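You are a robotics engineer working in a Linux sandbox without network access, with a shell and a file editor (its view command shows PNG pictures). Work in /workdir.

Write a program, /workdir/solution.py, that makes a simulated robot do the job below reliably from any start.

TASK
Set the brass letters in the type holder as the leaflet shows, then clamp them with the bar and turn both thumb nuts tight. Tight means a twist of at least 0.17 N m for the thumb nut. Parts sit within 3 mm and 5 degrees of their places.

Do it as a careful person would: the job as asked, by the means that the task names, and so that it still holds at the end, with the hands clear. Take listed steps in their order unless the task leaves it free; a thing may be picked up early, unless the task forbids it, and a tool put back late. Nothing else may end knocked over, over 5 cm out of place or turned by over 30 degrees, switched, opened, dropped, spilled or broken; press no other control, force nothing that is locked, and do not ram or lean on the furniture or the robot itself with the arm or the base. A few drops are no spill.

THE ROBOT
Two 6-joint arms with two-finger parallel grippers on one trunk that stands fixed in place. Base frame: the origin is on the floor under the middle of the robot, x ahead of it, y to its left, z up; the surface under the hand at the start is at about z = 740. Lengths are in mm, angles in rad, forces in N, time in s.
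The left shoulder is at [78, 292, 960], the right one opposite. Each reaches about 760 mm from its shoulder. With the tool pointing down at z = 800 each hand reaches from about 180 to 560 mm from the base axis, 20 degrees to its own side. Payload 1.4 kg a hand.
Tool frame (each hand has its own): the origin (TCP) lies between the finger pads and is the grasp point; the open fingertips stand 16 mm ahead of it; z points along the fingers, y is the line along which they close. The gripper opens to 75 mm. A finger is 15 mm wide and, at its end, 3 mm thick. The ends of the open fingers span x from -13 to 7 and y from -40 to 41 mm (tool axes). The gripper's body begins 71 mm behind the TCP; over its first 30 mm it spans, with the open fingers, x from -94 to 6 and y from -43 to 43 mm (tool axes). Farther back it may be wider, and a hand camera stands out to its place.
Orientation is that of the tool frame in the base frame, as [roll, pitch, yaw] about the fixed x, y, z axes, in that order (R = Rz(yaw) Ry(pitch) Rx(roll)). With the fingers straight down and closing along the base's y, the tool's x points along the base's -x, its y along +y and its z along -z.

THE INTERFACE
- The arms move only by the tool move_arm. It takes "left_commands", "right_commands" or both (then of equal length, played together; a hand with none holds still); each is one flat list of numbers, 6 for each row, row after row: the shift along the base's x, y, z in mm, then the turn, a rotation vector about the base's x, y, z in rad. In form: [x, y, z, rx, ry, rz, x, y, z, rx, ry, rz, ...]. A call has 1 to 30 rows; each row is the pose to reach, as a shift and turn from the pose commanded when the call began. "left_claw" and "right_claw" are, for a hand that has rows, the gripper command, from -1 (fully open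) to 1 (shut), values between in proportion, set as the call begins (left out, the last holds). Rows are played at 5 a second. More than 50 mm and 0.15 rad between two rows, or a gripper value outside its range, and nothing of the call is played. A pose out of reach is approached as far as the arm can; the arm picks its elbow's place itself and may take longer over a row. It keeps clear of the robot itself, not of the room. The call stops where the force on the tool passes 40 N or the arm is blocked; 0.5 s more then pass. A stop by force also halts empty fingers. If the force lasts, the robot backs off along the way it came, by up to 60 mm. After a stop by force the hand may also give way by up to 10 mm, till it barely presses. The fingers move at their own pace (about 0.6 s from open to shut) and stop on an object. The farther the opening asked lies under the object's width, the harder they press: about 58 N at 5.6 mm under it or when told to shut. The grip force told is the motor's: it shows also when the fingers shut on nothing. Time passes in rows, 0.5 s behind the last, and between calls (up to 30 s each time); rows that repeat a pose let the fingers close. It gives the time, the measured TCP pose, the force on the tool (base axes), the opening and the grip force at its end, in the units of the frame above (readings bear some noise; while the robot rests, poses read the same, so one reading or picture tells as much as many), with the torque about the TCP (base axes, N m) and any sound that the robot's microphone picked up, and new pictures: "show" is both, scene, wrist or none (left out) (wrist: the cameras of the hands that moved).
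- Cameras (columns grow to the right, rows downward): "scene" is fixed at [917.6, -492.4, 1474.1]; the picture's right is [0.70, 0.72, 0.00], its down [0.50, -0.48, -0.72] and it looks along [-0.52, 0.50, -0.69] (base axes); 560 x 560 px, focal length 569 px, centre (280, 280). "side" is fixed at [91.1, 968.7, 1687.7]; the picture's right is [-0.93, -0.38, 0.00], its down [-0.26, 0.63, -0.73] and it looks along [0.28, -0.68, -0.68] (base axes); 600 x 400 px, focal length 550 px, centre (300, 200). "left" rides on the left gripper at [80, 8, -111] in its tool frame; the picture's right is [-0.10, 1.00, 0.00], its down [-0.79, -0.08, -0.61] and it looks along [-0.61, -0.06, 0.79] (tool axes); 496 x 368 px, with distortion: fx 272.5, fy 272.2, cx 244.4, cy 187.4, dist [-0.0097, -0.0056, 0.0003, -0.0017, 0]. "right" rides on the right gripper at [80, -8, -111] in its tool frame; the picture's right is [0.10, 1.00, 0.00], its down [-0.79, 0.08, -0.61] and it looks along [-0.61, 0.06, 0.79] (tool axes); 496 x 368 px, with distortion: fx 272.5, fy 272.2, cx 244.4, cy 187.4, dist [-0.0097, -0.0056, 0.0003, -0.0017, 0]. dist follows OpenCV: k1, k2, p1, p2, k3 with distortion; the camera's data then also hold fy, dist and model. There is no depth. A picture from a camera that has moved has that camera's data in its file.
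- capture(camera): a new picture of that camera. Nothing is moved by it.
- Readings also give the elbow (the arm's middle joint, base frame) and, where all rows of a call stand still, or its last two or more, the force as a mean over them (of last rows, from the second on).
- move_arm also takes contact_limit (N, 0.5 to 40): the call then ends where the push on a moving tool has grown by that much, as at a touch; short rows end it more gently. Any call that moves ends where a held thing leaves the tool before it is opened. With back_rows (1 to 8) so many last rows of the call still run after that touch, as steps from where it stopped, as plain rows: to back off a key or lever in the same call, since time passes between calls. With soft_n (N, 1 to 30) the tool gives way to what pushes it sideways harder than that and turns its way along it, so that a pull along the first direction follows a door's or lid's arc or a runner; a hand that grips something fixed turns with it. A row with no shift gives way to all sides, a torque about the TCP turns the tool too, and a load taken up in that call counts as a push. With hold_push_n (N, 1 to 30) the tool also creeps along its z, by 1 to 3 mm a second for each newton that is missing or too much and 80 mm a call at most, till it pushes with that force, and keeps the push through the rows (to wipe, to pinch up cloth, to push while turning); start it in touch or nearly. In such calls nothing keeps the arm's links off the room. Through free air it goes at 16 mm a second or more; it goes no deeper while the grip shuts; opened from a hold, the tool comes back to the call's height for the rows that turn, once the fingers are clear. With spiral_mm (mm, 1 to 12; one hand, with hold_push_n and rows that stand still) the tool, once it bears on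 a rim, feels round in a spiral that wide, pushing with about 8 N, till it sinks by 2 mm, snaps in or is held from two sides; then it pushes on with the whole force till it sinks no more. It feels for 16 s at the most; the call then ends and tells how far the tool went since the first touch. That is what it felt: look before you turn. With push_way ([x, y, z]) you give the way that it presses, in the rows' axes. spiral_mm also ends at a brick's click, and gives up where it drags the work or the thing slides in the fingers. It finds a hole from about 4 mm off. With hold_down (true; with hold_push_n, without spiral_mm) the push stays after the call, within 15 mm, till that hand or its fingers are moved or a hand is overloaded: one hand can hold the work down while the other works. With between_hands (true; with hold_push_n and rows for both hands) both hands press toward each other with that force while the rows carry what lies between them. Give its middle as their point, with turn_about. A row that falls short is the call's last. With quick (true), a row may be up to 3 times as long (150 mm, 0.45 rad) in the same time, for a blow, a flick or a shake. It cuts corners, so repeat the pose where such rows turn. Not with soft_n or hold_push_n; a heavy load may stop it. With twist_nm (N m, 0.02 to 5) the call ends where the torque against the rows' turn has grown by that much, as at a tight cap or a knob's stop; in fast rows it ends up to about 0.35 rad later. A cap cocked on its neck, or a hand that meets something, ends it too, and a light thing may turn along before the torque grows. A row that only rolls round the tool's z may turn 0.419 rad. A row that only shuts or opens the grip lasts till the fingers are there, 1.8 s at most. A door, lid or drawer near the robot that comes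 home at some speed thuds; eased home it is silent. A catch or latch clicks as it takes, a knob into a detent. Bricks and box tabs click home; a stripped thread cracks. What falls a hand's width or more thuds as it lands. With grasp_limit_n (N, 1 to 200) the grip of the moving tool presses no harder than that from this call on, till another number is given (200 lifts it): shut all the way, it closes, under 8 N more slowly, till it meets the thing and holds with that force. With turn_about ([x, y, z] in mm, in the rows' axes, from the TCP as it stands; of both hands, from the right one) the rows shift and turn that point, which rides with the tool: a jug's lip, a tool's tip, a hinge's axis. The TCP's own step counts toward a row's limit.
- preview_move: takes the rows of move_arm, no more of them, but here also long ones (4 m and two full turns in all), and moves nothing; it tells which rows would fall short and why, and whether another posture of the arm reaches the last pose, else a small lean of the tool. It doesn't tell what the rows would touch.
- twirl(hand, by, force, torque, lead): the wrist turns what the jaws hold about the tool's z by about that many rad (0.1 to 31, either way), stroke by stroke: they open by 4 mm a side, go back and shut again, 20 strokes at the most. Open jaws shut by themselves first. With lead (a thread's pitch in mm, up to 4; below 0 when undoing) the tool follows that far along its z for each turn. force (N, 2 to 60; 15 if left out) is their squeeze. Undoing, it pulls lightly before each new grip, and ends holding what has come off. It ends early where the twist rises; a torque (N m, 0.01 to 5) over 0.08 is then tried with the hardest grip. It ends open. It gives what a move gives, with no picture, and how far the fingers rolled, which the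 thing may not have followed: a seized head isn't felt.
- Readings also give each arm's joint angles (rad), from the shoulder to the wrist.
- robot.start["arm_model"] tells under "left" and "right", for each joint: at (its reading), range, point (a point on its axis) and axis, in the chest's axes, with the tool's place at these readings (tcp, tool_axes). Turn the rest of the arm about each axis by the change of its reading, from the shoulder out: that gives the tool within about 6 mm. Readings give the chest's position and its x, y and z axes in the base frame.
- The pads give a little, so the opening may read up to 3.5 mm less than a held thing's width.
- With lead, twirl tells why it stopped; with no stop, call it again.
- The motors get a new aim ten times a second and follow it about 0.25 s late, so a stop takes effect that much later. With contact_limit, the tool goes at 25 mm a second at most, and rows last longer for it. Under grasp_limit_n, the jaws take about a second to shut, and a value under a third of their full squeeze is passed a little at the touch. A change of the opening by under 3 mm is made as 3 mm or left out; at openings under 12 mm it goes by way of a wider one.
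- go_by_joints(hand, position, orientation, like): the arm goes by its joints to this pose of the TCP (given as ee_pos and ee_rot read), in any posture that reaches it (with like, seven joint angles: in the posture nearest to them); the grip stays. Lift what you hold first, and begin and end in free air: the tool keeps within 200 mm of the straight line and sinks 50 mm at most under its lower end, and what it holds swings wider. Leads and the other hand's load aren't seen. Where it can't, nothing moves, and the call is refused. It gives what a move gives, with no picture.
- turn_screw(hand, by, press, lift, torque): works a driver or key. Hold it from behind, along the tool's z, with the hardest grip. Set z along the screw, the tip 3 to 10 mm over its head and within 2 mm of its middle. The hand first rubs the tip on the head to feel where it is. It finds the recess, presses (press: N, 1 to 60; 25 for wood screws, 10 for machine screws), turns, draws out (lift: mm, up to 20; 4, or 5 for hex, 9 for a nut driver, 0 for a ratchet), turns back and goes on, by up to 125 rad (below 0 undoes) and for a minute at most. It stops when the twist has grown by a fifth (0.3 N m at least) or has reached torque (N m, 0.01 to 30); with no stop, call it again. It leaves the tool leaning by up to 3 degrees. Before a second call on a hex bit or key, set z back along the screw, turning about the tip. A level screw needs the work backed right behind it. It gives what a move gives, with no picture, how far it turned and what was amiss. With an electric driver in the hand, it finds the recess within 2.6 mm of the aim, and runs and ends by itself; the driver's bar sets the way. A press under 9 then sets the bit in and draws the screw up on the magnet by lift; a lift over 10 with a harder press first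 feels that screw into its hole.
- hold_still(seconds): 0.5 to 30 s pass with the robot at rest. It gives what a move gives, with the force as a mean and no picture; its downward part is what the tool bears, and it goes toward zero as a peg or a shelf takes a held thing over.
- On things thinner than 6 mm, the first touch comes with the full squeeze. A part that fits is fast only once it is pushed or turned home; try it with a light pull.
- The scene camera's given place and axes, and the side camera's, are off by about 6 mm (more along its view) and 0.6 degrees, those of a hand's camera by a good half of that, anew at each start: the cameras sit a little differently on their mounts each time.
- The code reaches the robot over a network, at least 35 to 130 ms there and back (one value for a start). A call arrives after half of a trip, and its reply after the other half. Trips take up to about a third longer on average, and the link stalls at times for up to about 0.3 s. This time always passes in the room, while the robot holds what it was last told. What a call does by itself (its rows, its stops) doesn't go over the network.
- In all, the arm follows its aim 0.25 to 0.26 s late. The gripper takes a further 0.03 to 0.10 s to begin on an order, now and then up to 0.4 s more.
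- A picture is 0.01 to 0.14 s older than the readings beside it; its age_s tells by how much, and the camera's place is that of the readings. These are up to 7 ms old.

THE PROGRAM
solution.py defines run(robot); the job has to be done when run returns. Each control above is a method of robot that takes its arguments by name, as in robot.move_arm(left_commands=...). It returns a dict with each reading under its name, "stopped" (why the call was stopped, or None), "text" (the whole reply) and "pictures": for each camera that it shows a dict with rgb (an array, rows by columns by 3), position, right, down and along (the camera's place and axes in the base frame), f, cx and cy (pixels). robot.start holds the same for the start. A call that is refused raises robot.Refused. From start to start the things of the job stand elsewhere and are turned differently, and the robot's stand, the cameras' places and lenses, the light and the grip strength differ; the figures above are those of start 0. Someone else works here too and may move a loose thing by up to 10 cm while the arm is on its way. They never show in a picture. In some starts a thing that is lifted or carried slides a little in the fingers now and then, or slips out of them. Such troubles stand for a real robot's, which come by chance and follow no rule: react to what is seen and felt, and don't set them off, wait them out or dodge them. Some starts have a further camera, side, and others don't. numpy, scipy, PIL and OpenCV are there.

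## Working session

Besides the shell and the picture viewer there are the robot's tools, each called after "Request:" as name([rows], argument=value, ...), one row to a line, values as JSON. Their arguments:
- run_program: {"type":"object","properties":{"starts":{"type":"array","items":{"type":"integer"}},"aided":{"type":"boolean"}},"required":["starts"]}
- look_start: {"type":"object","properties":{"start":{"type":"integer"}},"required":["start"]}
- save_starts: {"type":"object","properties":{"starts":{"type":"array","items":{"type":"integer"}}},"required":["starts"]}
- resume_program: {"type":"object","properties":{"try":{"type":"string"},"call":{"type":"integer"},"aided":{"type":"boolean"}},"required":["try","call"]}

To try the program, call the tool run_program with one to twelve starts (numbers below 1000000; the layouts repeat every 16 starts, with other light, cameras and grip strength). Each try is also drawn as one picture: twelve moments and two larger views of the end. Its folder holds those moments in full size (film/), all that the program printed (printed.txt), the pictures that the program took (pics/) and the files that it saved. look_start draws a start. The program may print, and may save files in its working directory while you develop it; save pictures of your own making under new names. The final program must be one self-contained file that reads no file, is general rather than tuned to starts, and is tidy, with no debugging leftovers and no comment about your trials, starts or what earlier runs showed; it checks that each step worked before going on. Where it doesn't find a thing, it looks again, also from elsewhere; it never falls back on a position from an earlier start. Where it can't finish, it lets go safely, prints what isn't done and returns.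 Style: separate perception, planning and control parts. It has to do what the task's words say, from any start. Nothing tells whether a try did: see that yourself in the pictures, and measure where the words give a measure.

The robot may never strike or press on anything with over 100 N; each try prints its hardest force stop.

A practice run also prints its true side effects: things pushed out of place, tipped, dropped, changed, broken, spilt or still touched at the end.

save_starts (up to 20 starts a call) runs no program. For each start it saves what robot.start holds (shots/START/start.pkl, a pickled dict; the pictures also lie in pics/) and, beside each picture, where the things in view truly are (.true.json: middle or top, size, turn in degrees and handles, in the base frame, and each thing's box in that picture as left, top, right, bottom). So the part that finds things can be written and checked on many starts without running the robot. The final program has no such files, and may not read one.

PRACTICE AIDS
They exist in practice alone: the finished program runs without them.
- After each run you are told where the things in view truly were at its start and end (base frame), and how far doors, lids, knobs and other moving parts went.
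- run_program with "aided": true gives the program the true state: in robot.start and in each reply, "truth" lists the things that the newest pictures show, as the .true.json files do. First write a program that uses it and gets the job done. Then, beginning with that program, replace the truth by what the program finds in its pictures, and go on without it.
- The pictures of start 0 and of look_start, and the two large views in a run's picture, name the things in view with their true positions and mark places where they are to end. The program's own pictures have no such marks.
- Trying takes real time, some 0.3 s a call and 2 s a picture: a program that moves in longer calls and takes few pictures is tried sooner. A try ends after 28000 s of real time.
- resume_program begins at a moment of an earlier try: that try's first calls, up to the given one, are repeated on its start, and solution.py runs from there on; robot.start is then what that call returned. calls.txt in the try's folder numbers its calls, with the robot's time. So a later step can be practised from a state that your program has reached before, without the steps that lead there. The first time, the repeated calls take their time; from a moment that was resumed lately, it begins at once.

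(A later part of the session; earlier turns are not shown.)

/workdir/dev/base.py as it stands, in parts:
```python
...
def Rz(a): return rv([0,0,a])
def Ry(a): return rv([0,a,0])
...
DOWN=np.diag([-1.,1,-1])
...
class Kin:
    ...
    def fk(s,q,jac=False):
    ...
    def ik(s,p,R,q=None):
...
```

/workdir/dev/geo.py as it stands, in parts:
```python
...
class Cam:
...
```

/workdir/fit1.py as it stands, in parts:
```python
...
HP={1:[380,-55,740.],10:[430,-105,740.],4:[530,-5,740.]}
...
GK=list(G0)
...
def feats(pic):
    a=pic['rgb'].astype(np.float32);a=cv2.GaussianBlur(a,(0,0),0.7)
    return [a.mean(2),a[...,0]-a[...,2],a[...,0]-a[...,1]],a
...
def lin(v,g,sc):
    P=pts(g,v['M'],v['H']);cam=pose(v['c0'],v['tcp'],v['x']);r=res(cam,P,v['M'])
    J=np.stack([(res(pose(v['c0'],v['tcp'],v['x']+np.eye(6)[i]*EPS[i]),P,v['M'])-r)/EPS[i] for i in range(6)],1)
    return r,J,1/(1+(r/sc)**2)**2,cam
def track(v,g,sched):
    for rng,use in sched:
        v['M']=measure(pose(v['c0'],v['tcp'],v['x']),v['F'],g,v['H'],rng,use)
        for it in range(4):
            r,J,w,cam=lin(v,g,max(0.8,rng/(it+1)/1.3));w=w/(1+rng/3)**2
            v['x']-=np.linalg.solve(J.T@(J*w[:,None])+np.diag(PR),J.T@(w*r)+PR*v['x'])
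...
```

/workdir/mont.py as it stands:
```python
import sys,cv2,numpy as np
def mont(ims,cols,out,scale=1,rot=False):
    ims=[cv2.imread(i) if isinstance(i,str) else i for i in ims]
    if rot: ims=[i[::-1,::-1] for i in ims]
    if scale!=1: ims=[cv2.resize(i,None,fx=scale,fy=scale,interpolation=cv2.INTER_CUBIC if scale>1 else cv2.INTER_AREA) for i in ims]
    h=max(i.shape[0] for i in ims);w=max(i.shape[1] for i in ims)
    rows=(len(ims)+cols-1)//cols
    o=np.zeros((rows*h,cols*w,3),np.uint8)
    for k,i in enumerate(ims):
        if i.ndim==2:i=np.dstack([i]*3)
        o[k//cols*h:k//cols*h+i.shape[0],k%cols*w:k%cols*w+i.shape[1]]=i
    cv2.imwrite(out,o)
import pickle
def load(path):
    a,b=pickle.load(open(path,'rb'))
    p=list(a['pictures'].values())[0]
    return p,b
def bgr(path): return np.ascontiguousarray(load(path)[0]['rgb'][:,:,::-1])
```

View /workdir/pics/m.png

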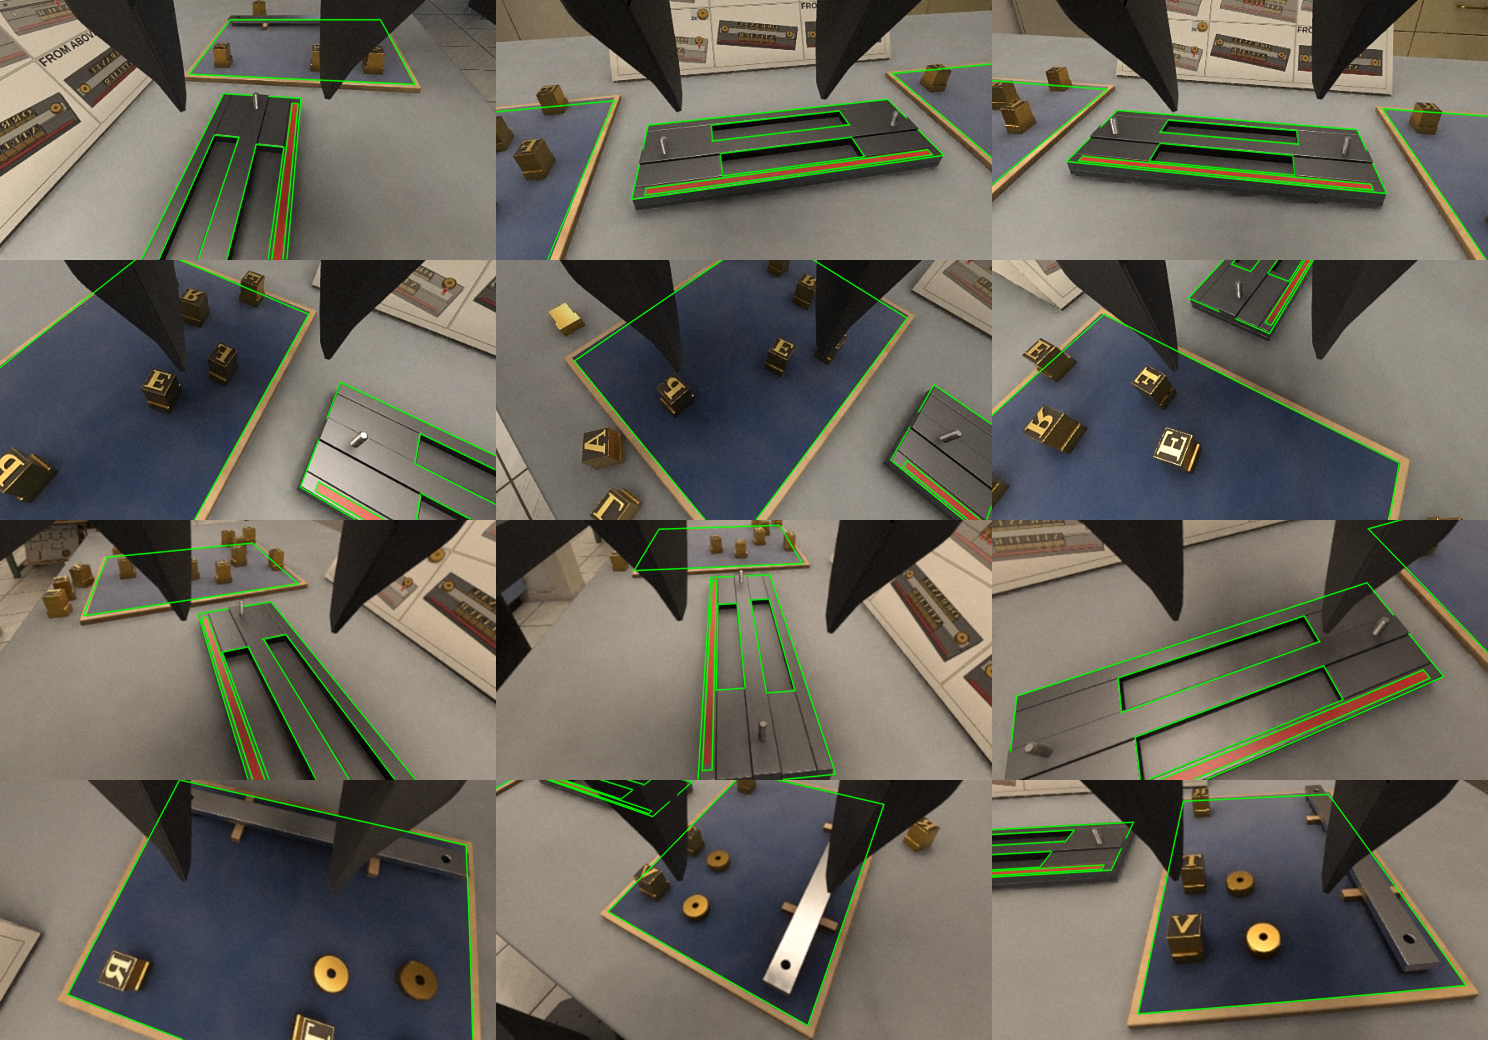

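```bash
cd /workdir; cat > fit3.py <<'E'
import sys;sys.path.insert(0,'dev')
from fit1 import *
from scipy.optimize import least_squares
g,V=pickle.load(open('fit1.pkl','rb'))
G=dict(zip(GK,g));G.update(lx0=-169,lx1=109,ly0=186,ly1=394,rx0=-169,rx1=109,ry0=-394,ry1=-186)
for k in('hr','hm','tz'):G[k]-=1.5
g=np.array([G[k] for k in GK])
W=[]
for st in HP:
    s,D=pickle.load(open(f'runs/007_start{st}/data.pkl','rb'))
    for v in V:
        if v['st']!=st:continue
        d=D[v['i']];side=d['side'];K=Kin(s,side);r=d['r']
        p=np.array(r[side+'_ee_pos']);R=Rot.from_euler('xyz',r[side+'_ee_rot']).as_matrix()
        v.update(c0=Cam(d['pic']),F=feats(d['pic']),side=side,K=K,q=K.ik(p,R,np.array(r[side+'_joint angles'])[K.k])[0],qc=d['qc'],q0=d['q0'],dith=d['dith'])
        v['mt']=R.T@(v['c0'].t-p);v['mR']=R.T@v['c0'].R;v['x'][2]-=1.5
        W.append(v)
def tau(K,q):
    p,R,J,P=K.fk(q,True);ax=J[3:].T
    ms=[(1.4,(P[1]+P[2])/2,1),(1.0,(P[2]+P[3])/2,2),(.45,P[4],3),(.4,P[5],4),(.6,p+R@[-35,0,-85],5)]
    return np.array([sum(m*9.81*np.cross(c-P[j],[0,0,-1])@ax[j]/1000 for m,c,l in ms if l>=j) for j in range(6)])
for v in W:
    track(v,g,[(6,(0,1,2)),(3,(0,1,2)),(2,(0,1,2))])
    r,J,w,cam=lin(v,g,.8);v['R'],v['t']=cam.R,cam.t
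    v['I']=J.T@(J*w[:,None])/(0.25**2*12);v['inl']=(abs(r)<1).sum();v['n']=len(r);v['tau']=tau(v['K'],v['q'])
    v['Jq']=v['K'].fk(v['q'],True)[2]
    del v['F'],v['c0']
pickle.dump((g,W),open('fit3.pkl','wb'))
E
time python3 fit3.py
cat > fit4.py <<'E'
import sys;sys.path.insert(0,'dev')
from geo import *
np.set_printoptions(precision=2,suppress=True,linewidth=190,formatter={'float':lambda x:'%5.2f'%x})
g,W=pickle.load(open('fit3.pkl','rb'))
def skew(v):return np.array([[0,-v[2],v[1]],[v[2],0,-v[0]],[-v[1],v[0],0]])
U=np.array([1,1,1,np.pi/180,np.pi/180,np.pi/180])
def basis(v,mode):
    Jq=v['Jq']*np.pi/180;R=v['K'].fk(v['q'])[1];q=v['q']
    B=[Jq,np.block([[R,skew(R@v['mt'])@R*np.pi/180],[np.zeros((3,3)),R*np.pi/180]]),np.array([[0,0,1,0,0,0.]]).T];S=[[2.5]*6,[3,3,3,.4,.4,.4],[1]]
    if 'f' in mode:B.append(Jq*v['tau']);S.append([.01,.2,.4,1,1,1])
    if 's' in mode:B.append(Jq*np.sign(v['tau']));S.append([.01,.5,.5,.5,.5,.5])
    if 'd' in mode:B.append(Jq*np.sign(v['qc']-v['q0'])*(1-v['dith']));S.append([.5]*6)
    if 'h' in mode:B+=[Jq*np.sin(q),Jq*np.cos(q)];S+=[[1]*6]*2
    if 'b' in mode:B.append(np.block([[np.eye(3),-skew(v['tcp']-v['K'].pt[0])*np.pi/180],[np.zeros((3,3)),np.eye(3)*np.pi/180]]));S.append([3,3,3,1,1,1])
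    return np.hstack(B),np.concatenate(S)
for st in(1,10,4):
  for side in('left','right'):
    Vs=[v for v in W if v['st']==st and v['side']==side and v['inl']>50 and v['inl']>.9*v['n']]
    print('==',st,side,len(Vs))
    for v in Vs:
        v['y']=v['x'].copy();v['y'][:3]-=0
    for mode in ('','f','fd','fb','fh','fbh','fdbhs'):
        BS=[basis(v,mode) for v in Vs];S=BS[0][1];wt=np.ones(len(Vs))
        N=np.diag((np.array([.4,.4,.4,.1,.1,.1])*U)**2)
        Is=[np.linalg.inv(np.linalg.inv(v['I']+np.eye(6)*1e-6)+N) for v in Vs]
        for it in range(6):
            A=np.diag(1/S**2)+sum(w*B.T@I@B for (B,_),I,w in zip(BS,Is,wt));x=np.linalg.solve(A,sum(w*B.T@I@v['y'] for (B,_),I,v,w in zip(BS,Is,Vs,wt)))
            E=[v['y']-B@x for (B,_),v in zip(BS,Vs)];chi=np.array([e@I@e for e,I in zip(E,Is)]);wt=1/(1+chi/20)
        Eh=np.array([e/U for e,v in zip(E,Vs) if v['inl']>150])
        print(mode.ljust(6),'chi %.1f'%np.median(chi),'rms',np.sqrt((Eh**2).mean(0)),*(['off',x[:6],'mnt',x[6:13],x[13:25]] if mode in('fd','fb') else []))
E
python3 fit4.py
```

```text
== 1 left 30
       chi 42.5 rms [ 1.17  4.61  2.11  0.60  0.90  0.26]
f      chi 42.5 rms [ 1.14  4.66  2.14  0.57  0.88  0.27]
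fd     chi 40.8 rms [ 1.14  4.67  2.18  0.53  0.85  0.23] off [ 0.68 -0.78  0.72 -2.02  0.77  1.99] mnt [-3.75 -5.02  0.28 -0.27 -0.59  0.17  0.11] [ 0.00  0.11 -0.03  0.66  1.37 -0.00 -0.16 -0.16 -0.16 -0.05 -0.15  0.01]
fb     chi 19.5 rms [ 1.33  5.02  1.72  0.52  0.94  0.23] off [-0.07 -0.41  0.49 -1.61 -0.03  1.41] mnt [-5.07 -4.61  1.15 -0.05 -0.22  0.12 -0.29] [ 0.00  0.07 -0.08  0.59  1.09 -0.02 -5.59 -2.52 -2.58  0.59 -1.06  0.01]
fh     chi 40.0 rms [ 1.20  4.66  2.18  0.54  0.88  0.30]
fbh    chi 19.9 rms [ 1.33  4.92  1.76  0.50  0.92  0.21]
fdbhs  chi 16.5 rms [ 1.31  4.95  1.84  0.46  0.93  0.19]
== 1 right 33
       chi 19.2 rms [ 1.19  1.49  1.29  0.30  0.45  0.16]
f      chi 11.0 rms [ 0.88  1.48  1.06  0.28  0.45  0.16]
fd     chi 11.9 rms [ 0.84  1.13  1.07  0.26  0.45  0.16] off [ 1.17 -1.38  1.90 -3.08  2.22  0.75] mnt [ 5.30 -0.51 -3.72  0.17 -0.67  0.05  1.55] [ 0.00  0.08  0.07  0.03  0.27 -0.03 -0.16 -0.04 -0.04  0.01 -0.08 -0.12]
fb     chi 6.1 rms [ 0.67  0.93  0.79  0.25  0.40  0.15] off [ 0.69 -0.26  0.83 -2.67  2.02  0.49] mnt [ 4.34 -1.05 -1.33  0.07 -0.49  0.04  0.17] [ 0.00  0.04  0.10  0.25  0.77 -0.03 -4.67  1.05  1.50 -0.06 -0.66  0.11]
fh     chi 9.2 rms [ 0.66  1.21  0.97  0.28  0.46  0.15]
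fbh    chi 5.9 rms [ 0.62  0.94  0.77  0.23  0.39  0.13]
fdbhs  chi 4.3 rms [ 0.64  0.63  0.78  0.22  0.39  0.13]
== 10 left 36
       chi 117.3 rms [ 2.03  6.97  2.19  0.67  1.23  0.31]
f      chi 51.6 rms [ 1.75  7.24  2.26  0.68  0.98  0.34]
fd     chi 53.4 rms [ 1.89  7.14  2.00  0.67  0.95  0.32] off [ 1.41 -5.34  5.23 -3.78  1.33  2.07] mnt [ 2.46  2.28  0.42  0.04 -0.62 -0.15 -0.61] [ 0.00  0.29 -0.31 -0.31  3.31 -0.04 -0.12 -0.12 -0.04 -0.06 -0.11 -0.05]
fb     chi 47.2 rms [ 1.63  7.61  2.12  0.46  0.94  0.33] off [ 0.34 -0.86  2.40 -4.09  0.73  1.25] mnt [ 1.09  1.81  2.43  0.00 -0.16 -0.09  0.38] [ 0.00  0.11 -0.28  0.43  1.65 -0.04 -13.13  1.54  3.39 -0.17 -0.78 -0.05]
fh     chi 46.2 rms [ 1.64  7.31  2.06  0.67  0.96  0.38]
fbh    chi 21.9 rms [ 1.57  7.69  1.88  0.43  0.96  0.23]
fdbhs  chi 19.3 rms [ 1.56  7.65  1.77  0.44  0.95  0.21]
== 10 right 32
       chi 81.6 rms [ 1.54  3.06  1.81  0.46  0.56  0.24]
f      chi 36.5 rms [ 1.25  2.98  1.36  0.49  0.65  0.25]
fd     chi 42.4 rms [ 1.22  2.97  1.33  0.50  0.63  0.22] off [-1.48  2.55 -3.57  1.52 -2.37 -2.48] mnt [-4.08  3.49  1.07  0.04  0.05 -0.17 -0.14] [ 0.00 -0.06  0.46  0.62 -0.75 -0.01 -0.20 -0.09  0.01  0.02 -0.23 -0.07]
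fb     chi 8.3 rms [ 1.04  1.33  1.30  0.43  0.44  0.19] off [-0.60  0.03  0.26  1.50 -2.73 -1.63] mnt [-3.16  2.95  2.63 -0.10 -0.03 -0.15 -0.33] [ 0.00  0.05  0.16  0.34  1.10  0.00 11.71 -0.20 -2.93 -0.31 -0.99 -0.10]
fh     chi 35.5 rms [ 1.19  2.09  1.69  0.41  0.57  0.50]
fbh    chi 8.1 rms [ 1.03  1.50  1.22  0.40  0.43  0.21]
fdbhs  chi 5.7 rms [ 0.94  1.49  1.08  0.42  0.45  0.18]
== 4 left 36
       chi 56.1 rms [ 1.99  3.89  2.09  0.34  0.48  0.16]
f      chi 34.6 rms [ 1.45  4.16  1.12  0.28  0.46  0.16]
fd     chi 27.1 rms [ 1.20  3.80  1.00  0.27  0.44  0.14] off [ 0.57 -3.84  1.67 -2.74  0.55 -0.50] mnt [-0.01 -1.91 -1.54 -0.08 -0.49  0.02 -2.11] [ 0.00  0.16  0.25 -0.31  1.43  0.01 -0.19 -0.09 -0.05 -0.04 -0.05 -0.08]
fb     chi 4.4 rms [ 0.77  3.95  0.60  0.18  0.39  0.17] off [ 0.19  0.41  0.37 -2.86  0.04 -0.66] mnt [-2.14 -1.76 -0.98 -0.05 -0.06  0.05  0.11] [ 0.00  0.04  0.02 -0.02  0.50  0.00 -10.53  1.95  0.95  0.05 -1.08 -0.03]
fh     chi 13.8 rms [ 0.93  3.88  1.08  0.28  0.44  0.30]
fbh    chi 5.0 rms [ 0.75  3.92  0.60  0.17  0.40  0.15]
fdbhs  chi 1.9 rms [ 0.65  3.66  0.54  0.17  0.40  0.13]
== 4 right 31
       chi 25.0 rms [ 1.43  2.27  1.34  0.41  0.30  0.25]
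f      chi 15.2 rms [ 1.07  2.17  1.10  0.38  0.21  0.25]
fd     chi 8.4 rms [ 0.84  1.92  1.15  0.38  0.20  0.22] off [ 0.67 -2.53  1.12 -1.31  1.06  1.20] mnt [ 3.86  0.33  4.80  0.21 -0.29  0.00 -1.77] [ 0.00  0.13  0.01  0.21  1.31  0.01 -0.18 -0.05 -0.04 -0.07 -0.07 -0.06]
fb     chi 10.6 rms [ 0.81  1.71  1.29  0.33  0.17  0.24] off [ 0.25 -0.20 -0.33 -1.37  0.86  0.88] mnt [ 1.36 -0.21  3.87  0.05  0.12  0.03 -0.25] [ 0.00  0.05  0.06  0.34  0.62  0.00 -6.44  0.97 -2.23  0.01 -0.69  0.04]
fh     chi 11.8 rms [ 0.85  1.85  1.06  0.38  0.17  0.24]
fbh    chi 8.0 rms [ 0.83  1.66  1.22  0.34  0.18  0.23]
fdbhs  chi 4.6 rms [ 0.61  1.55  1.25  0.34  0.17  0.18]
real	0m11.309s
user	0m9.572s
sys	0m1.658s
```

```bash
cd /workdir; sed -i 's/S.append(\[3,3,3,1,1,1\])/S.append([15,15,15,1,1,1])/; s/for mode in (.*/for mode in ("b","fb","fdb","fdbh","fdbhs"):/; s/np.sqrt((Eh\*\*2).mean(0))/1.48*np.median(abs(Eh),0)/; s/x\[13:25\]\] if mode in(.*/x[13:]] if mode in("fdb",) else []))/' fit4.py; cat >> fit4.py <<'E'
    if (st,side)==(10,'right'):
        for e,v,c in zip(E,Vs,chi):print('   ',v['i'],v['inl'],'%5.1f'%c,e/U,np.sqrt(np.diag(np.linalg.inv(v['I']+np.eye(6)*1e-6)))/U)
E
python3 fit4.py
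```

```text
== 1 left 30
b      chi 22.1 rms [ 0.64  0.56  0.62  0.20  0.43  0.17]
fb     chi 19.6 rms [ 0.59  0.77  0.63  0.25  0.37  0.18]
fdb    chi 18.8 rms [ 0.69  0.65  0.62  0.27  0.31  0.15] off [-0.11 -0.43  0.39 -1.57  0.02  1.34] mnt [-5.22 -4.71  0.85 -0.08 -0.25  0.12 -0.02] [ 0.00  0.08 -0.08  0.66  1.18  0.01 -0.15 -0.12 -0.10 -0.04 -0.17  0.01 -6.35 -2.66 -3.58  0.53 -1.06  0.02]
fdbh   chi 15.4 rms [ 0.78  0.49  0.56  0.39  0.36  0.14]
fdbhs  chi 16.2 rms [ 0.80  0.46  0.54  0.40  0.37  0.13]
== 1 right 33
b      chi 8.7 rms [ 0.66  1.04  0.65  0.18  0.22  0.17]
fb     chi 6.1 rms [ 0.64  0.90  0.63  0.20  0.26  0.17]
fdb    chi 4.3 rms [ 0.43  0.55  0.72  0.23  0.32  0.16] off [ 0.69 -0.10  0.71 -2.69  2.01  0.47] mnt [ 4.32 -1.10 -2.00  0.06 -0.47  0.05  0.01] [ 0.00  0.03  0.12  0.14  0.63 -0.03 -0.18 -0.04 -0.04 -0.03 -0.10 -0.11 -5.01  1.09  1.34 -0.09 -0.67  0.11]
fdbh   chi 4.5 rms [ 0.43  0.50  0.74  0.14  0.30  0.16]
fdbhs  chi 4.2 rms [ 0.49  0.61  0.73  0.12  0.28  0.15]
== 10 left 36
b      chi 54.0 rms [ 1.40  0.87  1.00  0.24  0.56  0.28]
fb     chi 51.1 rms [ 1.43  0.75  1.11  0.13  0.57  0.31]
fdb    chi 45.3 rms [ 1.26  1.23  0.98  0.18  0.62  0.35] off [ 0.17 -0.15  1.09 -4.14  0.73  1.05] mnt [ 0.90  1.97  2.14  0.02 -0.13 -0.08  0.02] [ 0.00  0.09 -0.08  0.19  1.62 -0.03 -0.15 -0.09 -0.02 -0.05 -0.08 -0.08 -15.54  1.43  4.87 -0.23 -0.81 -0.03]
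fdbh   chi 19.2 rms [ 1.08  1.45  1.33  0.36  0.93  0.18]
fdbhs  chi 18.9 rms [ 1.23  1.50  1.30  0.36  0.91  0.20]
== 10 right 32
b      chi 10.3 rms [ 1.04  1.71  1.18  0.38  0.41  0.14]
fb     chi 8.8 rms [ 1.14  1.33  1.00  0.28  0.37  0.15]
fdb    chi 6.1 rms [ 0.78  1.09  0.97  0.24  0.41  0.13] off [-0.63 -0.43  0.51  1.93 -2.67 -1.65] mnt [-2.55  2.86  2.03 -0.14 -0.05 -0.14 -0.03] [ 0.00  0.09  0.02  0.55  0.65  0.01 -0.16 -0.11 -0.01 -0.03 -0.07 -0.07 11.60  0.03 -5.79 -0.29 -0.91 -0.10]
fdbh   chi 5.4 rms [ 0.72  1.05  0.89  0.31  0.46  0.11]
fdbhs  chi 5.5 rms [ 0.68  1.02  0.90  0.30  0.46  0.11]
    36 225   2.0 [-0.14  1.08 -0.34 -0.28 -0.07 -0.11] [ 0.53  1.11  0.82  0.20  0.45  0.11]
    37 255  27.4 [-0.60  5.00 -1.90 -0.32 -0.32  0.10] [ 1.76  1.46  0.64  0.24  0.86  0.05]
    38 221   8.8 [ 1.23 -0.86  0.31  0.27  0.62  0.04] [ 0.34  0.33  0.16  0.15  0.30  0.06]
    39 243   7.9 [ 0.23  1.06  0.13 -0.41  0.01 -0.03] [ 0.37  0.49  0.28  0.16  0.26  0.06]
    40 232  18.8 [ 1.44  0.01  0.42 -0.03  0.89  0.13] [ 0.40  0.71  0.44  0.21  0.19  0.10]
    41 165  22.1 [-1.13 -0.45 -2.13  0.49 -0.31 -0.24] [ 0.94  0.57  0.41  0.19  0.51  0.11]
    42 211   3.9 [-0.33  0.69 -0.29 -0.09 -0.28 -0.08] [ 0.45  1.15  0.80  0.30  0.20  0.30]
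    43 213   8.6 [-0.87  0.69  0.59 -0.27 -0.04 -0.04] [ 0.76  1.22  1.97  0.19  0.61  0.20]
    44 231  34.5 [ 1.95 -0.65  1.43  0.09  0.87  0.05] [ 0.41  0.58  0.21  0.23  0.24  0.09]
    45 234   1.3 [-0.40  0.02  0.09 -0.01 -0.07  0.09] [ 0.26  0.78  0.42  0.23  0.20  0.17]
    46 249   3.0 [ 0.09 -0.36  0.06 -0.11 -0.14 -0.07] [ 0.15  0.51  0.19  0.15  0.12  0.13]
    47 244  11.5 [-2.26 -0.66  2.05  0.23  0.22  0.31] [ 0.78  0.56  0.73  0.17  0.15  0.26]
    48 209   1.2 [ 0.10  0.89  0.17 -0.15  0.01 -0.07] [ 0.56  1.10  0.80  0.20  0.50  0.12]
    49 139   2.0 [-0.50 -0.08 -0.34  0.01 -0.40 -0.12] [ 0.76  0.62  0.42  0.24  0.66  0.10]
    50 172  20.0 [-0.53 -2.16 -1.67  1.13 -0.40  0.00] [ 1.74  0.58  0.88  0.29  1.18  0.07]
    51 262   8.6 [ 1.09 -0.48  0.95 -0.01  0.48 -0.01] [ 0.40  0.89  0.34  0.23  0.19  0.13]
    52 197   6.1 [-0.39  1.08 -1.10 -0.18 -0.57 -0.11] [ 0.63  0.70  0.41  0.19  0.45  0.07]
    53 265  93.9 [ 0.57  2.60 -0.62 -1.11  0.68  0.53] [ 0.87  0.41  0.39  0.13  0.59  0.07]
    54 259   0.6 [-0.27 -0.18 -0.14  0.05 -0.10  0.02] [ 0.27  0.61  0.19  0.16  0.15  0.10]
    55 251   6.9 [ 0.26 -0.50  0.88  0.02  0.32  0.04] [ 0.27  0.38  0.26  0.19  0.26  0.08]
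    56 71   0.5 [-0.33  1.70  1.28 -0.76 -0.46  0.07] [ 8.06 72.31 54.19 38.14  8.52  2.08]
    57 62   1.3 [-2.49 -0.69  0.23  0.21 -0.88 -0.08] [ 3.63  0.84  0.49  0.38  1.12  0.21]
    58 73   3.8 [-1.29  0.60  1.38 -0.30 -0.17 -0.13] [ 1.38  2.92  3.19  1.26  0.47  0.23]
    59 168   5.0 [ 0.06  1.46 -0.95 -0.40 -0.51 -0.35] [ 0.33  0.70  0.61  0.28  0.37  0.17]
    61 96   9.5 [-2.22 -0.47  2.66  0.46 -0.20 -0.08] [ 1.55  0.76  0.94  0.55  0.48  0.21]
    64 126   0.4 [-0.27 -0.24  0.01  0.06  0.02  0.01] [ 0.49  0.63  0.55  0.27  0.43  0.15]
    65 138 3173.3 [-13.26 -0.43 26.71 -2.32  3.32 -2.49] [ 0.66  0.74  0.57  0.22  0.26  0.22]
    67 91   7.9 [-2.57 -0.01  0.60  0.30 -0.59  0.07] [ 1.94  1.93  0.85  0.61  0.45  0.22]
    68 123   2.4 [ 0.04 -0.64 -0.08  0.16 -0.06  0.06] [ 1.36  0.29  0.53  0.15  0.38  0.08]
    69 81   3.9 [ 1.06 -0.23 -1.61  0.03 -0.22 -0.29] [ 0.70  0.50  1.15  0.36  0.23  0.24]
    70 89   2.2 [-1.28 -0.27  0.25 -0.01 -0.48 -0.10] [ 1.78  0.47  0.76  0.28  0.47  0.15]
    71 130   0.7 [-0.00  0.32  0.01 -0.04  0.05  0.03] [ 0.45  0.35  0.34  0.12  0.26  0.05]
== 4 left 36
b      chi 4.8 rms [ 0.68  1.01  0.38  0.21  0.17  0.17]
fb     chi 4.7 rms [ 0.70  0.78  0.46  0.19  0.15  0.14]
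fdb    chi 2.4 rms [ 0.37  0.95  0.40  0.17  0.14  0.12] off [ 0.13  0.69 -0.12 -2.95  0.08 -0.72] mnt [-2.24 -1.71 -1.96 -0.03 -0.07  0.07  0.00] [ 0.00  0.03  0.10 -0.08  0.44  0.01 -0.17 -0.06 -0.04 -0.02 -0.12 -0.10 -11.11  1.26  1.06  0.01 -1.07 -0.02]
fdbh   chi 1.9 rms [ 0.39  1.03  0.39  0.11  0.09  0.10]
fdbhs  chi 1.9 rms [ 0.41  1.06  0.39  0.12  0.09  0.09]
== 4 right 31
b      chi 10.8 rms [ 1.05  1.27  0.64  0.17  0.23  0.14]
fb     chi 10.7 rms [ 0.97  1.50  0.85  0.22  0.16  0.16]
fdb    chi 5.0 rms [ 0.70  0.70  0.75  0.16  0.15  0.14] off [ 0.19 -0.35 -0.39 -1.27  0.85  0.83] mnt [ 1.09 -0.24  2.11  0.05  0.15  0.04 -0.02] [ 0.00  0.05  0.06  0.24  0.50  0.00 -0.17 -0.04 -0.02 -0.06 -0.09 -0.10 -6.49  1.60 -4.60 -0.01 -0.68  0.03]
fdbh   chi 5.8 rms [ 0.66  0.65  0.68  0.18  0.15  0.14]
fdbhs  chi 4.9 rms [ 0.70  0.69  0.65  0.17  0.17  0.13]
```

```bash
cd /workdir
cat > t4.py <<'E'
import sys;sys.path.insert(0,'dev')
from base import *
s=pickle.load(open('shots/0/start.pkl','rb'))
T=lambda pit,yaw=0:Rz(np.radians(yaw))@Ry(-np.radians(pit))@DOWN
Ks={k:Kin(s,k) for k in('left','right')}
def ok(K,p,R,sg):
    az=np.arctan2(p[1]-300*sg,p[0]-60)
    q,e=K.ik(np.array(p,float),R,[-sg*az,.7,1.1,1.2,1.57,0])
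    return e<.5 and q[2]>0.3 and np.min(np.minimum(q-K.lim[:,0],K.lim[:,1]-q))>0.08
for hx,hy in [(380,-5),(380,-155),(430,-105),(480,-5),(480,-105),(530,-5),(530,-155)]:
    for dx,dy in [(20.5,-60),(20.5,0),(20.5,62),(-20.5,-55),(-20.5,55)]:
        o=[]
        for side,sg in(('left',1),('right',-1)):
            for yaw in(-90*sg,90*sg):
                a=[t for t in range(-40,50,5) if all(ok(Ks[side],[hx+dx,hy+dy,z],T(t,yaw),sg) for z in(785,815))]
                o.append(f'{side[0]}{yaw}:'+(f'{min(a)}..{max(a)}' if a else '-'))
        print(hx,hy,dx,dy,*[x.ljust(14) for x in o])
E
time python3 t4.py
```

```text
380 -5 20.5 -60 l-90:5..45     l90:-          r90:-25..45    r-90:-40..-20 
380 -5 20.5 0 l-90:-10..45   l90:-          r90:-10..45    r-90:-        
380 -5 20.5 62 l-90:-20..45   l90:-40..-25   r90:0..45      r-90:-        
380 -5 -20.5 -55 l-90:-5..45    l90:-          r90:-25..45    r-90:-        
380 -5 -20.5 55 l-90:-25..45   l90:-          r90:-5..45     r-90:-        
380 -155 20.5 -60 l-90:40..45    l90:-          r90:-40..45    r-90:-40..25  
380 -155 20.5 0 l-90:25..45    l90:-          r90:-40..45    r-90:-40..10  
380 -155 20.5 62 l-90:10..45    l90:-          r90:-30..45    r-90:-40..-10 
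380 -155 -20.5 -55 l-90:30..45    l90:-          r90:-40..45    r-90:-40..20  
380 -155 -20.5 55 l-90:5..45     l90:-          r90:-35..45    r-90:-40..-10 
430 -105 20.5 -60 l-90:40..45    l90:-          r90:-35..45    r-90:-40..20  
430 -105 20.5 0 l-90:25..45    l90:-          r90:-20..45    r-90:-40..5   
430 -105 20.5 62 l-90:10..45    l90:-          r90:-10..45    r-90:-40..-20 
430 -105 -20.5 -55 l-90:30..45    l90:-          r90:-40..45    r-90:-40..15  
430 -105 -20.5 55 l-90:5..45     l90:-          r90:-20..45    r-90:-40..-30 
480 -5 20.5 -60 l-90:30..45    l90:-          r90:0..45      r-90:-40..-5  
480 -5 20.5 0 l-90:15..45    l90:-          r90:15..45     r-90:-        
480 -5 20.5 62 l-90:0..45     l90:-40..-5    r90:30..45     r-90:-        
480 -5 -20.5 -55 l-90:15..45    l90:-          r90:-10..45    r-90:-40..-10 
480 -5 -20.5 55 l-90:-10..45   l90:-40..-15   r90:15..45     r-90:-        
480 -105 20.5 -60 l-90:-         l90:-          r90:-25..45    r-90:-40..25  
480 -105 20.5 0 l-90:40..45    l90:-          r90:-10..45    r-90:-40..10  
480 -105 20.5 62 l-90:25..45    l90:-          r90:5..45      r-90:-40..-10 
480 -105 -20.5 -55 l-90:40..45    l90:-          r90:-30..45    r-90:-40..20  
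480 -105 -20.5 55 l-90:15..45    l90:-          r90:-10..45    r-90:-40..-15 
530 -5 20.5 -60 l-90:45..45    l90:-          r90:25..45     r-90:-40..-5  
530 -5 20.5 0 l-90:35..45    l90:-          r90:35..45     r-90:-20..-20 
530 -5 20.5 62 l-90:25..45    l90:-40..-5    r90:45..45     r-90:-        
530 -5 -20.5 -55 l-90:30..45    l90:-          r90:5..45      r-90:-40..-5  
530 -5 -20.5 55 l-90:5..45     l90:-40..-5    r90:30..45     r-90:-        
530 -155 20.5 -60 l-90:-         l90:-          r90:-15..45    r-90:-40..25  
530 -155 20.5 0 l-90:-         l90:-          r90:0..45      r-90:-40..15  
530 -155 20.5 62 l-90:-         l90:-          r90:15..45     r-90:-40..5   
530 -155 -20.5 -55 l-90:-         l90:-          r90:-30..45    r-90:-40..35  
530 -155 -20.5 55 l-90:40..45    l90:-          r90:-5..45     r-90:-40..10  
real	0m24.769s
user	0m24.551s
sys	0m0.063s
```

```bash
cd /workdir; cat > t5.py <<'E'
import sys;sys.path.insert(0,'dev')
from geo import *
np.set_printoptions(precision=2,suppress=True,linewidth=190,formatter={'float':lambda x:'%5.2f'%x})
g,W=pickle.load(open('fit3.pkl','rb'))
DD={st:pickle.load(open(f'runs/007_start{st}/data.pkl','rb'))[1] for st in(1,10,4)}
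print('tau range',np.min([v['tau'] for v in W],0),np.max([v['tau'] for v in W],0))
for st in(1,10,4):
  for side in('left','right'):
    V=[v for v in W if v['st']==st and v['side']==side]
    e=np.degrees([v['qc']-v['q'] for v in V]);d=np.array([v['dith'] for v in V])==1;ta=np.array([v['tau'] for v in V]);mv=np.degrees([v['qc']-v['q0'] for v in V])
    b=e[d].mean(0);F=[];
    for j in range(6):
        k=~d&(abs(mv[:,j])>6);F.append(((e[k,j]-b[j])*np.sign(mv[k,j])))
    print(st,side,'bias',b,'sd',e[d].std(0),'F',np.array([f.mean() for f in F]),'sd',np.array([f.std() for f in F]))
e=np.degrees([v['qc']-v['q'] for v in W]);d=np.array([v['dith'] for v in W])==1;ta=np.array([v['tau'] for v in W]);mv=np.degrees([v['qc']-v['q0'] for v in W])
for j in range(6):
    k=~d&(abs(mv[:,j])>6);s=np.sign(mv[k,j]);A=np.stack([s,s*abs(ta[k,j]),ta[k,j],s*0+1],1);x=np.linalg.lstsq(A,e[k,j],rcond=None)[0]
    A2=np.stack([ta[d,j],ta[d,j]*0+1],1);x2=np.linalg.lstsq(A2,e[d,j],rcond=None)[0]
    print(j,x,'%.2f'%(e[k,j]-A@x).std(),'dith',x2,'%.2f'%(e[d,j]-A2@x2).std())
T=[]
for v in W:
    r=DD[v['st']][v['i']]['r'];s=v['side']
    T.append(v['Jq'].T@np.r_[np.array(r[s+'_force'])/1000,r[s+'_ft_torque']])
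T=np.array(T)
for j in range(6):
    x=np.polyfit(np.radians(e[:,j]),T[:,j],1);print('K',j,x,np.corrcoef(e[:,j],T[:,j])[0,1].round(2))
E
python3 t5.py
```

```text
tau range [ 0.00  2.05  3.69 -0.11 -0.33 -0.00] [ 0.00 12.75  5.54  0.99  0.30  0.00]
1 left bias [ 0.11 -0.13 -0.21  0.01  0.08  0.06] sd [ 0.10  0.13  0.22  0.17  0.09  0.08] F [ 0.28  1.07  0.90  0.78  0.67  0.49] sd [ 0.20  0.41  0.37  0.28  0.16  0.14]
1 right bias [-0.06 -0.19 -0.20  0.02 -0.06 -0.04] sd [ 0.11  0.18  0.19  0.19  0.11  0.14] F [ 0.38  1.00  0.87  0.82  0.67  0.66] sd [ 0.20  0.24  0.32  0.33  0.14  0.16]
10 left bias [ 0.02 -0.11 -0.21 -0.01 -0.03  0.04] sd [ 0.07  0.15  0.17  0.14  0.11  0.07] F [ 0.23  1.41  0.93  0.80  0.55  0.61] sd [ 0.20  0.32  0.42  0.25  0.13  0.14]
10 right bias [-0.04 -0.21 -0.08 -0.07 -0.03  0.01] sd [ 0.09  0.18  0.15  0.10  0.08  0.09] F [ 0.32  1.35  0.87  0.57  0.61  0.55] sd [ 0.18  0.25  0.28  0.22  0.23  0.18]
4 left bias [ 0.03 -0.13 -0.24 -0.06  0.02 -0.01] sd [ 0.07  0.15  0.17  0.15  0.12  0.08] F [ 0.30  1.32  0.93  0.92  0.81  0.63] sd [ 0.14  0.17  0.24  0.26  0.17  0.17]
4 right bias [ 0.00 -0.20 -0.05 -0.13  0.02  0.06] sd [ 0.10  0.13  0.20  0.16  0.09  0.09] F [ 0.34  1.27  0.85  0.83  0.74  0.70] sd [ 0.16  0.28  0.37  0.22  0.20  0.16]
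0 [ 0.30  0.00  0.00 -0.01] 0.18 dith [ 0.00  0.01] 0.11
1 [ 0.23  0.11  0.01 -0.26] 0.19 dith [-0.02 -0.01] 0.15
2 [-0.33  0.25 -0.11  0.36] 0.32 dith [ 0.00 -0.18] 0.20
3 [ 0.54  0.56  0.08 -0.03] 0.25 dith [-0.14  0.02] 0.16
4 [ 0.58  0.56 -0.51  0.03] 0.17 dith [-0.52 -0.00] 0.09
5 [ 0.59 24.24  1.02  0.01] 0.17 dith [49.68  0.02] 0.10
K 0 [-11.76  0.02] -0.24
K 1 [11.97  0.13] 0.54
K 2 [-47.37 -0.07] -0.81
K 3 [18.54  0.03] 0.36
K 4 [-0.85 -0.01] -0.07
K 5 [-2.47  0.00] -0.28
```

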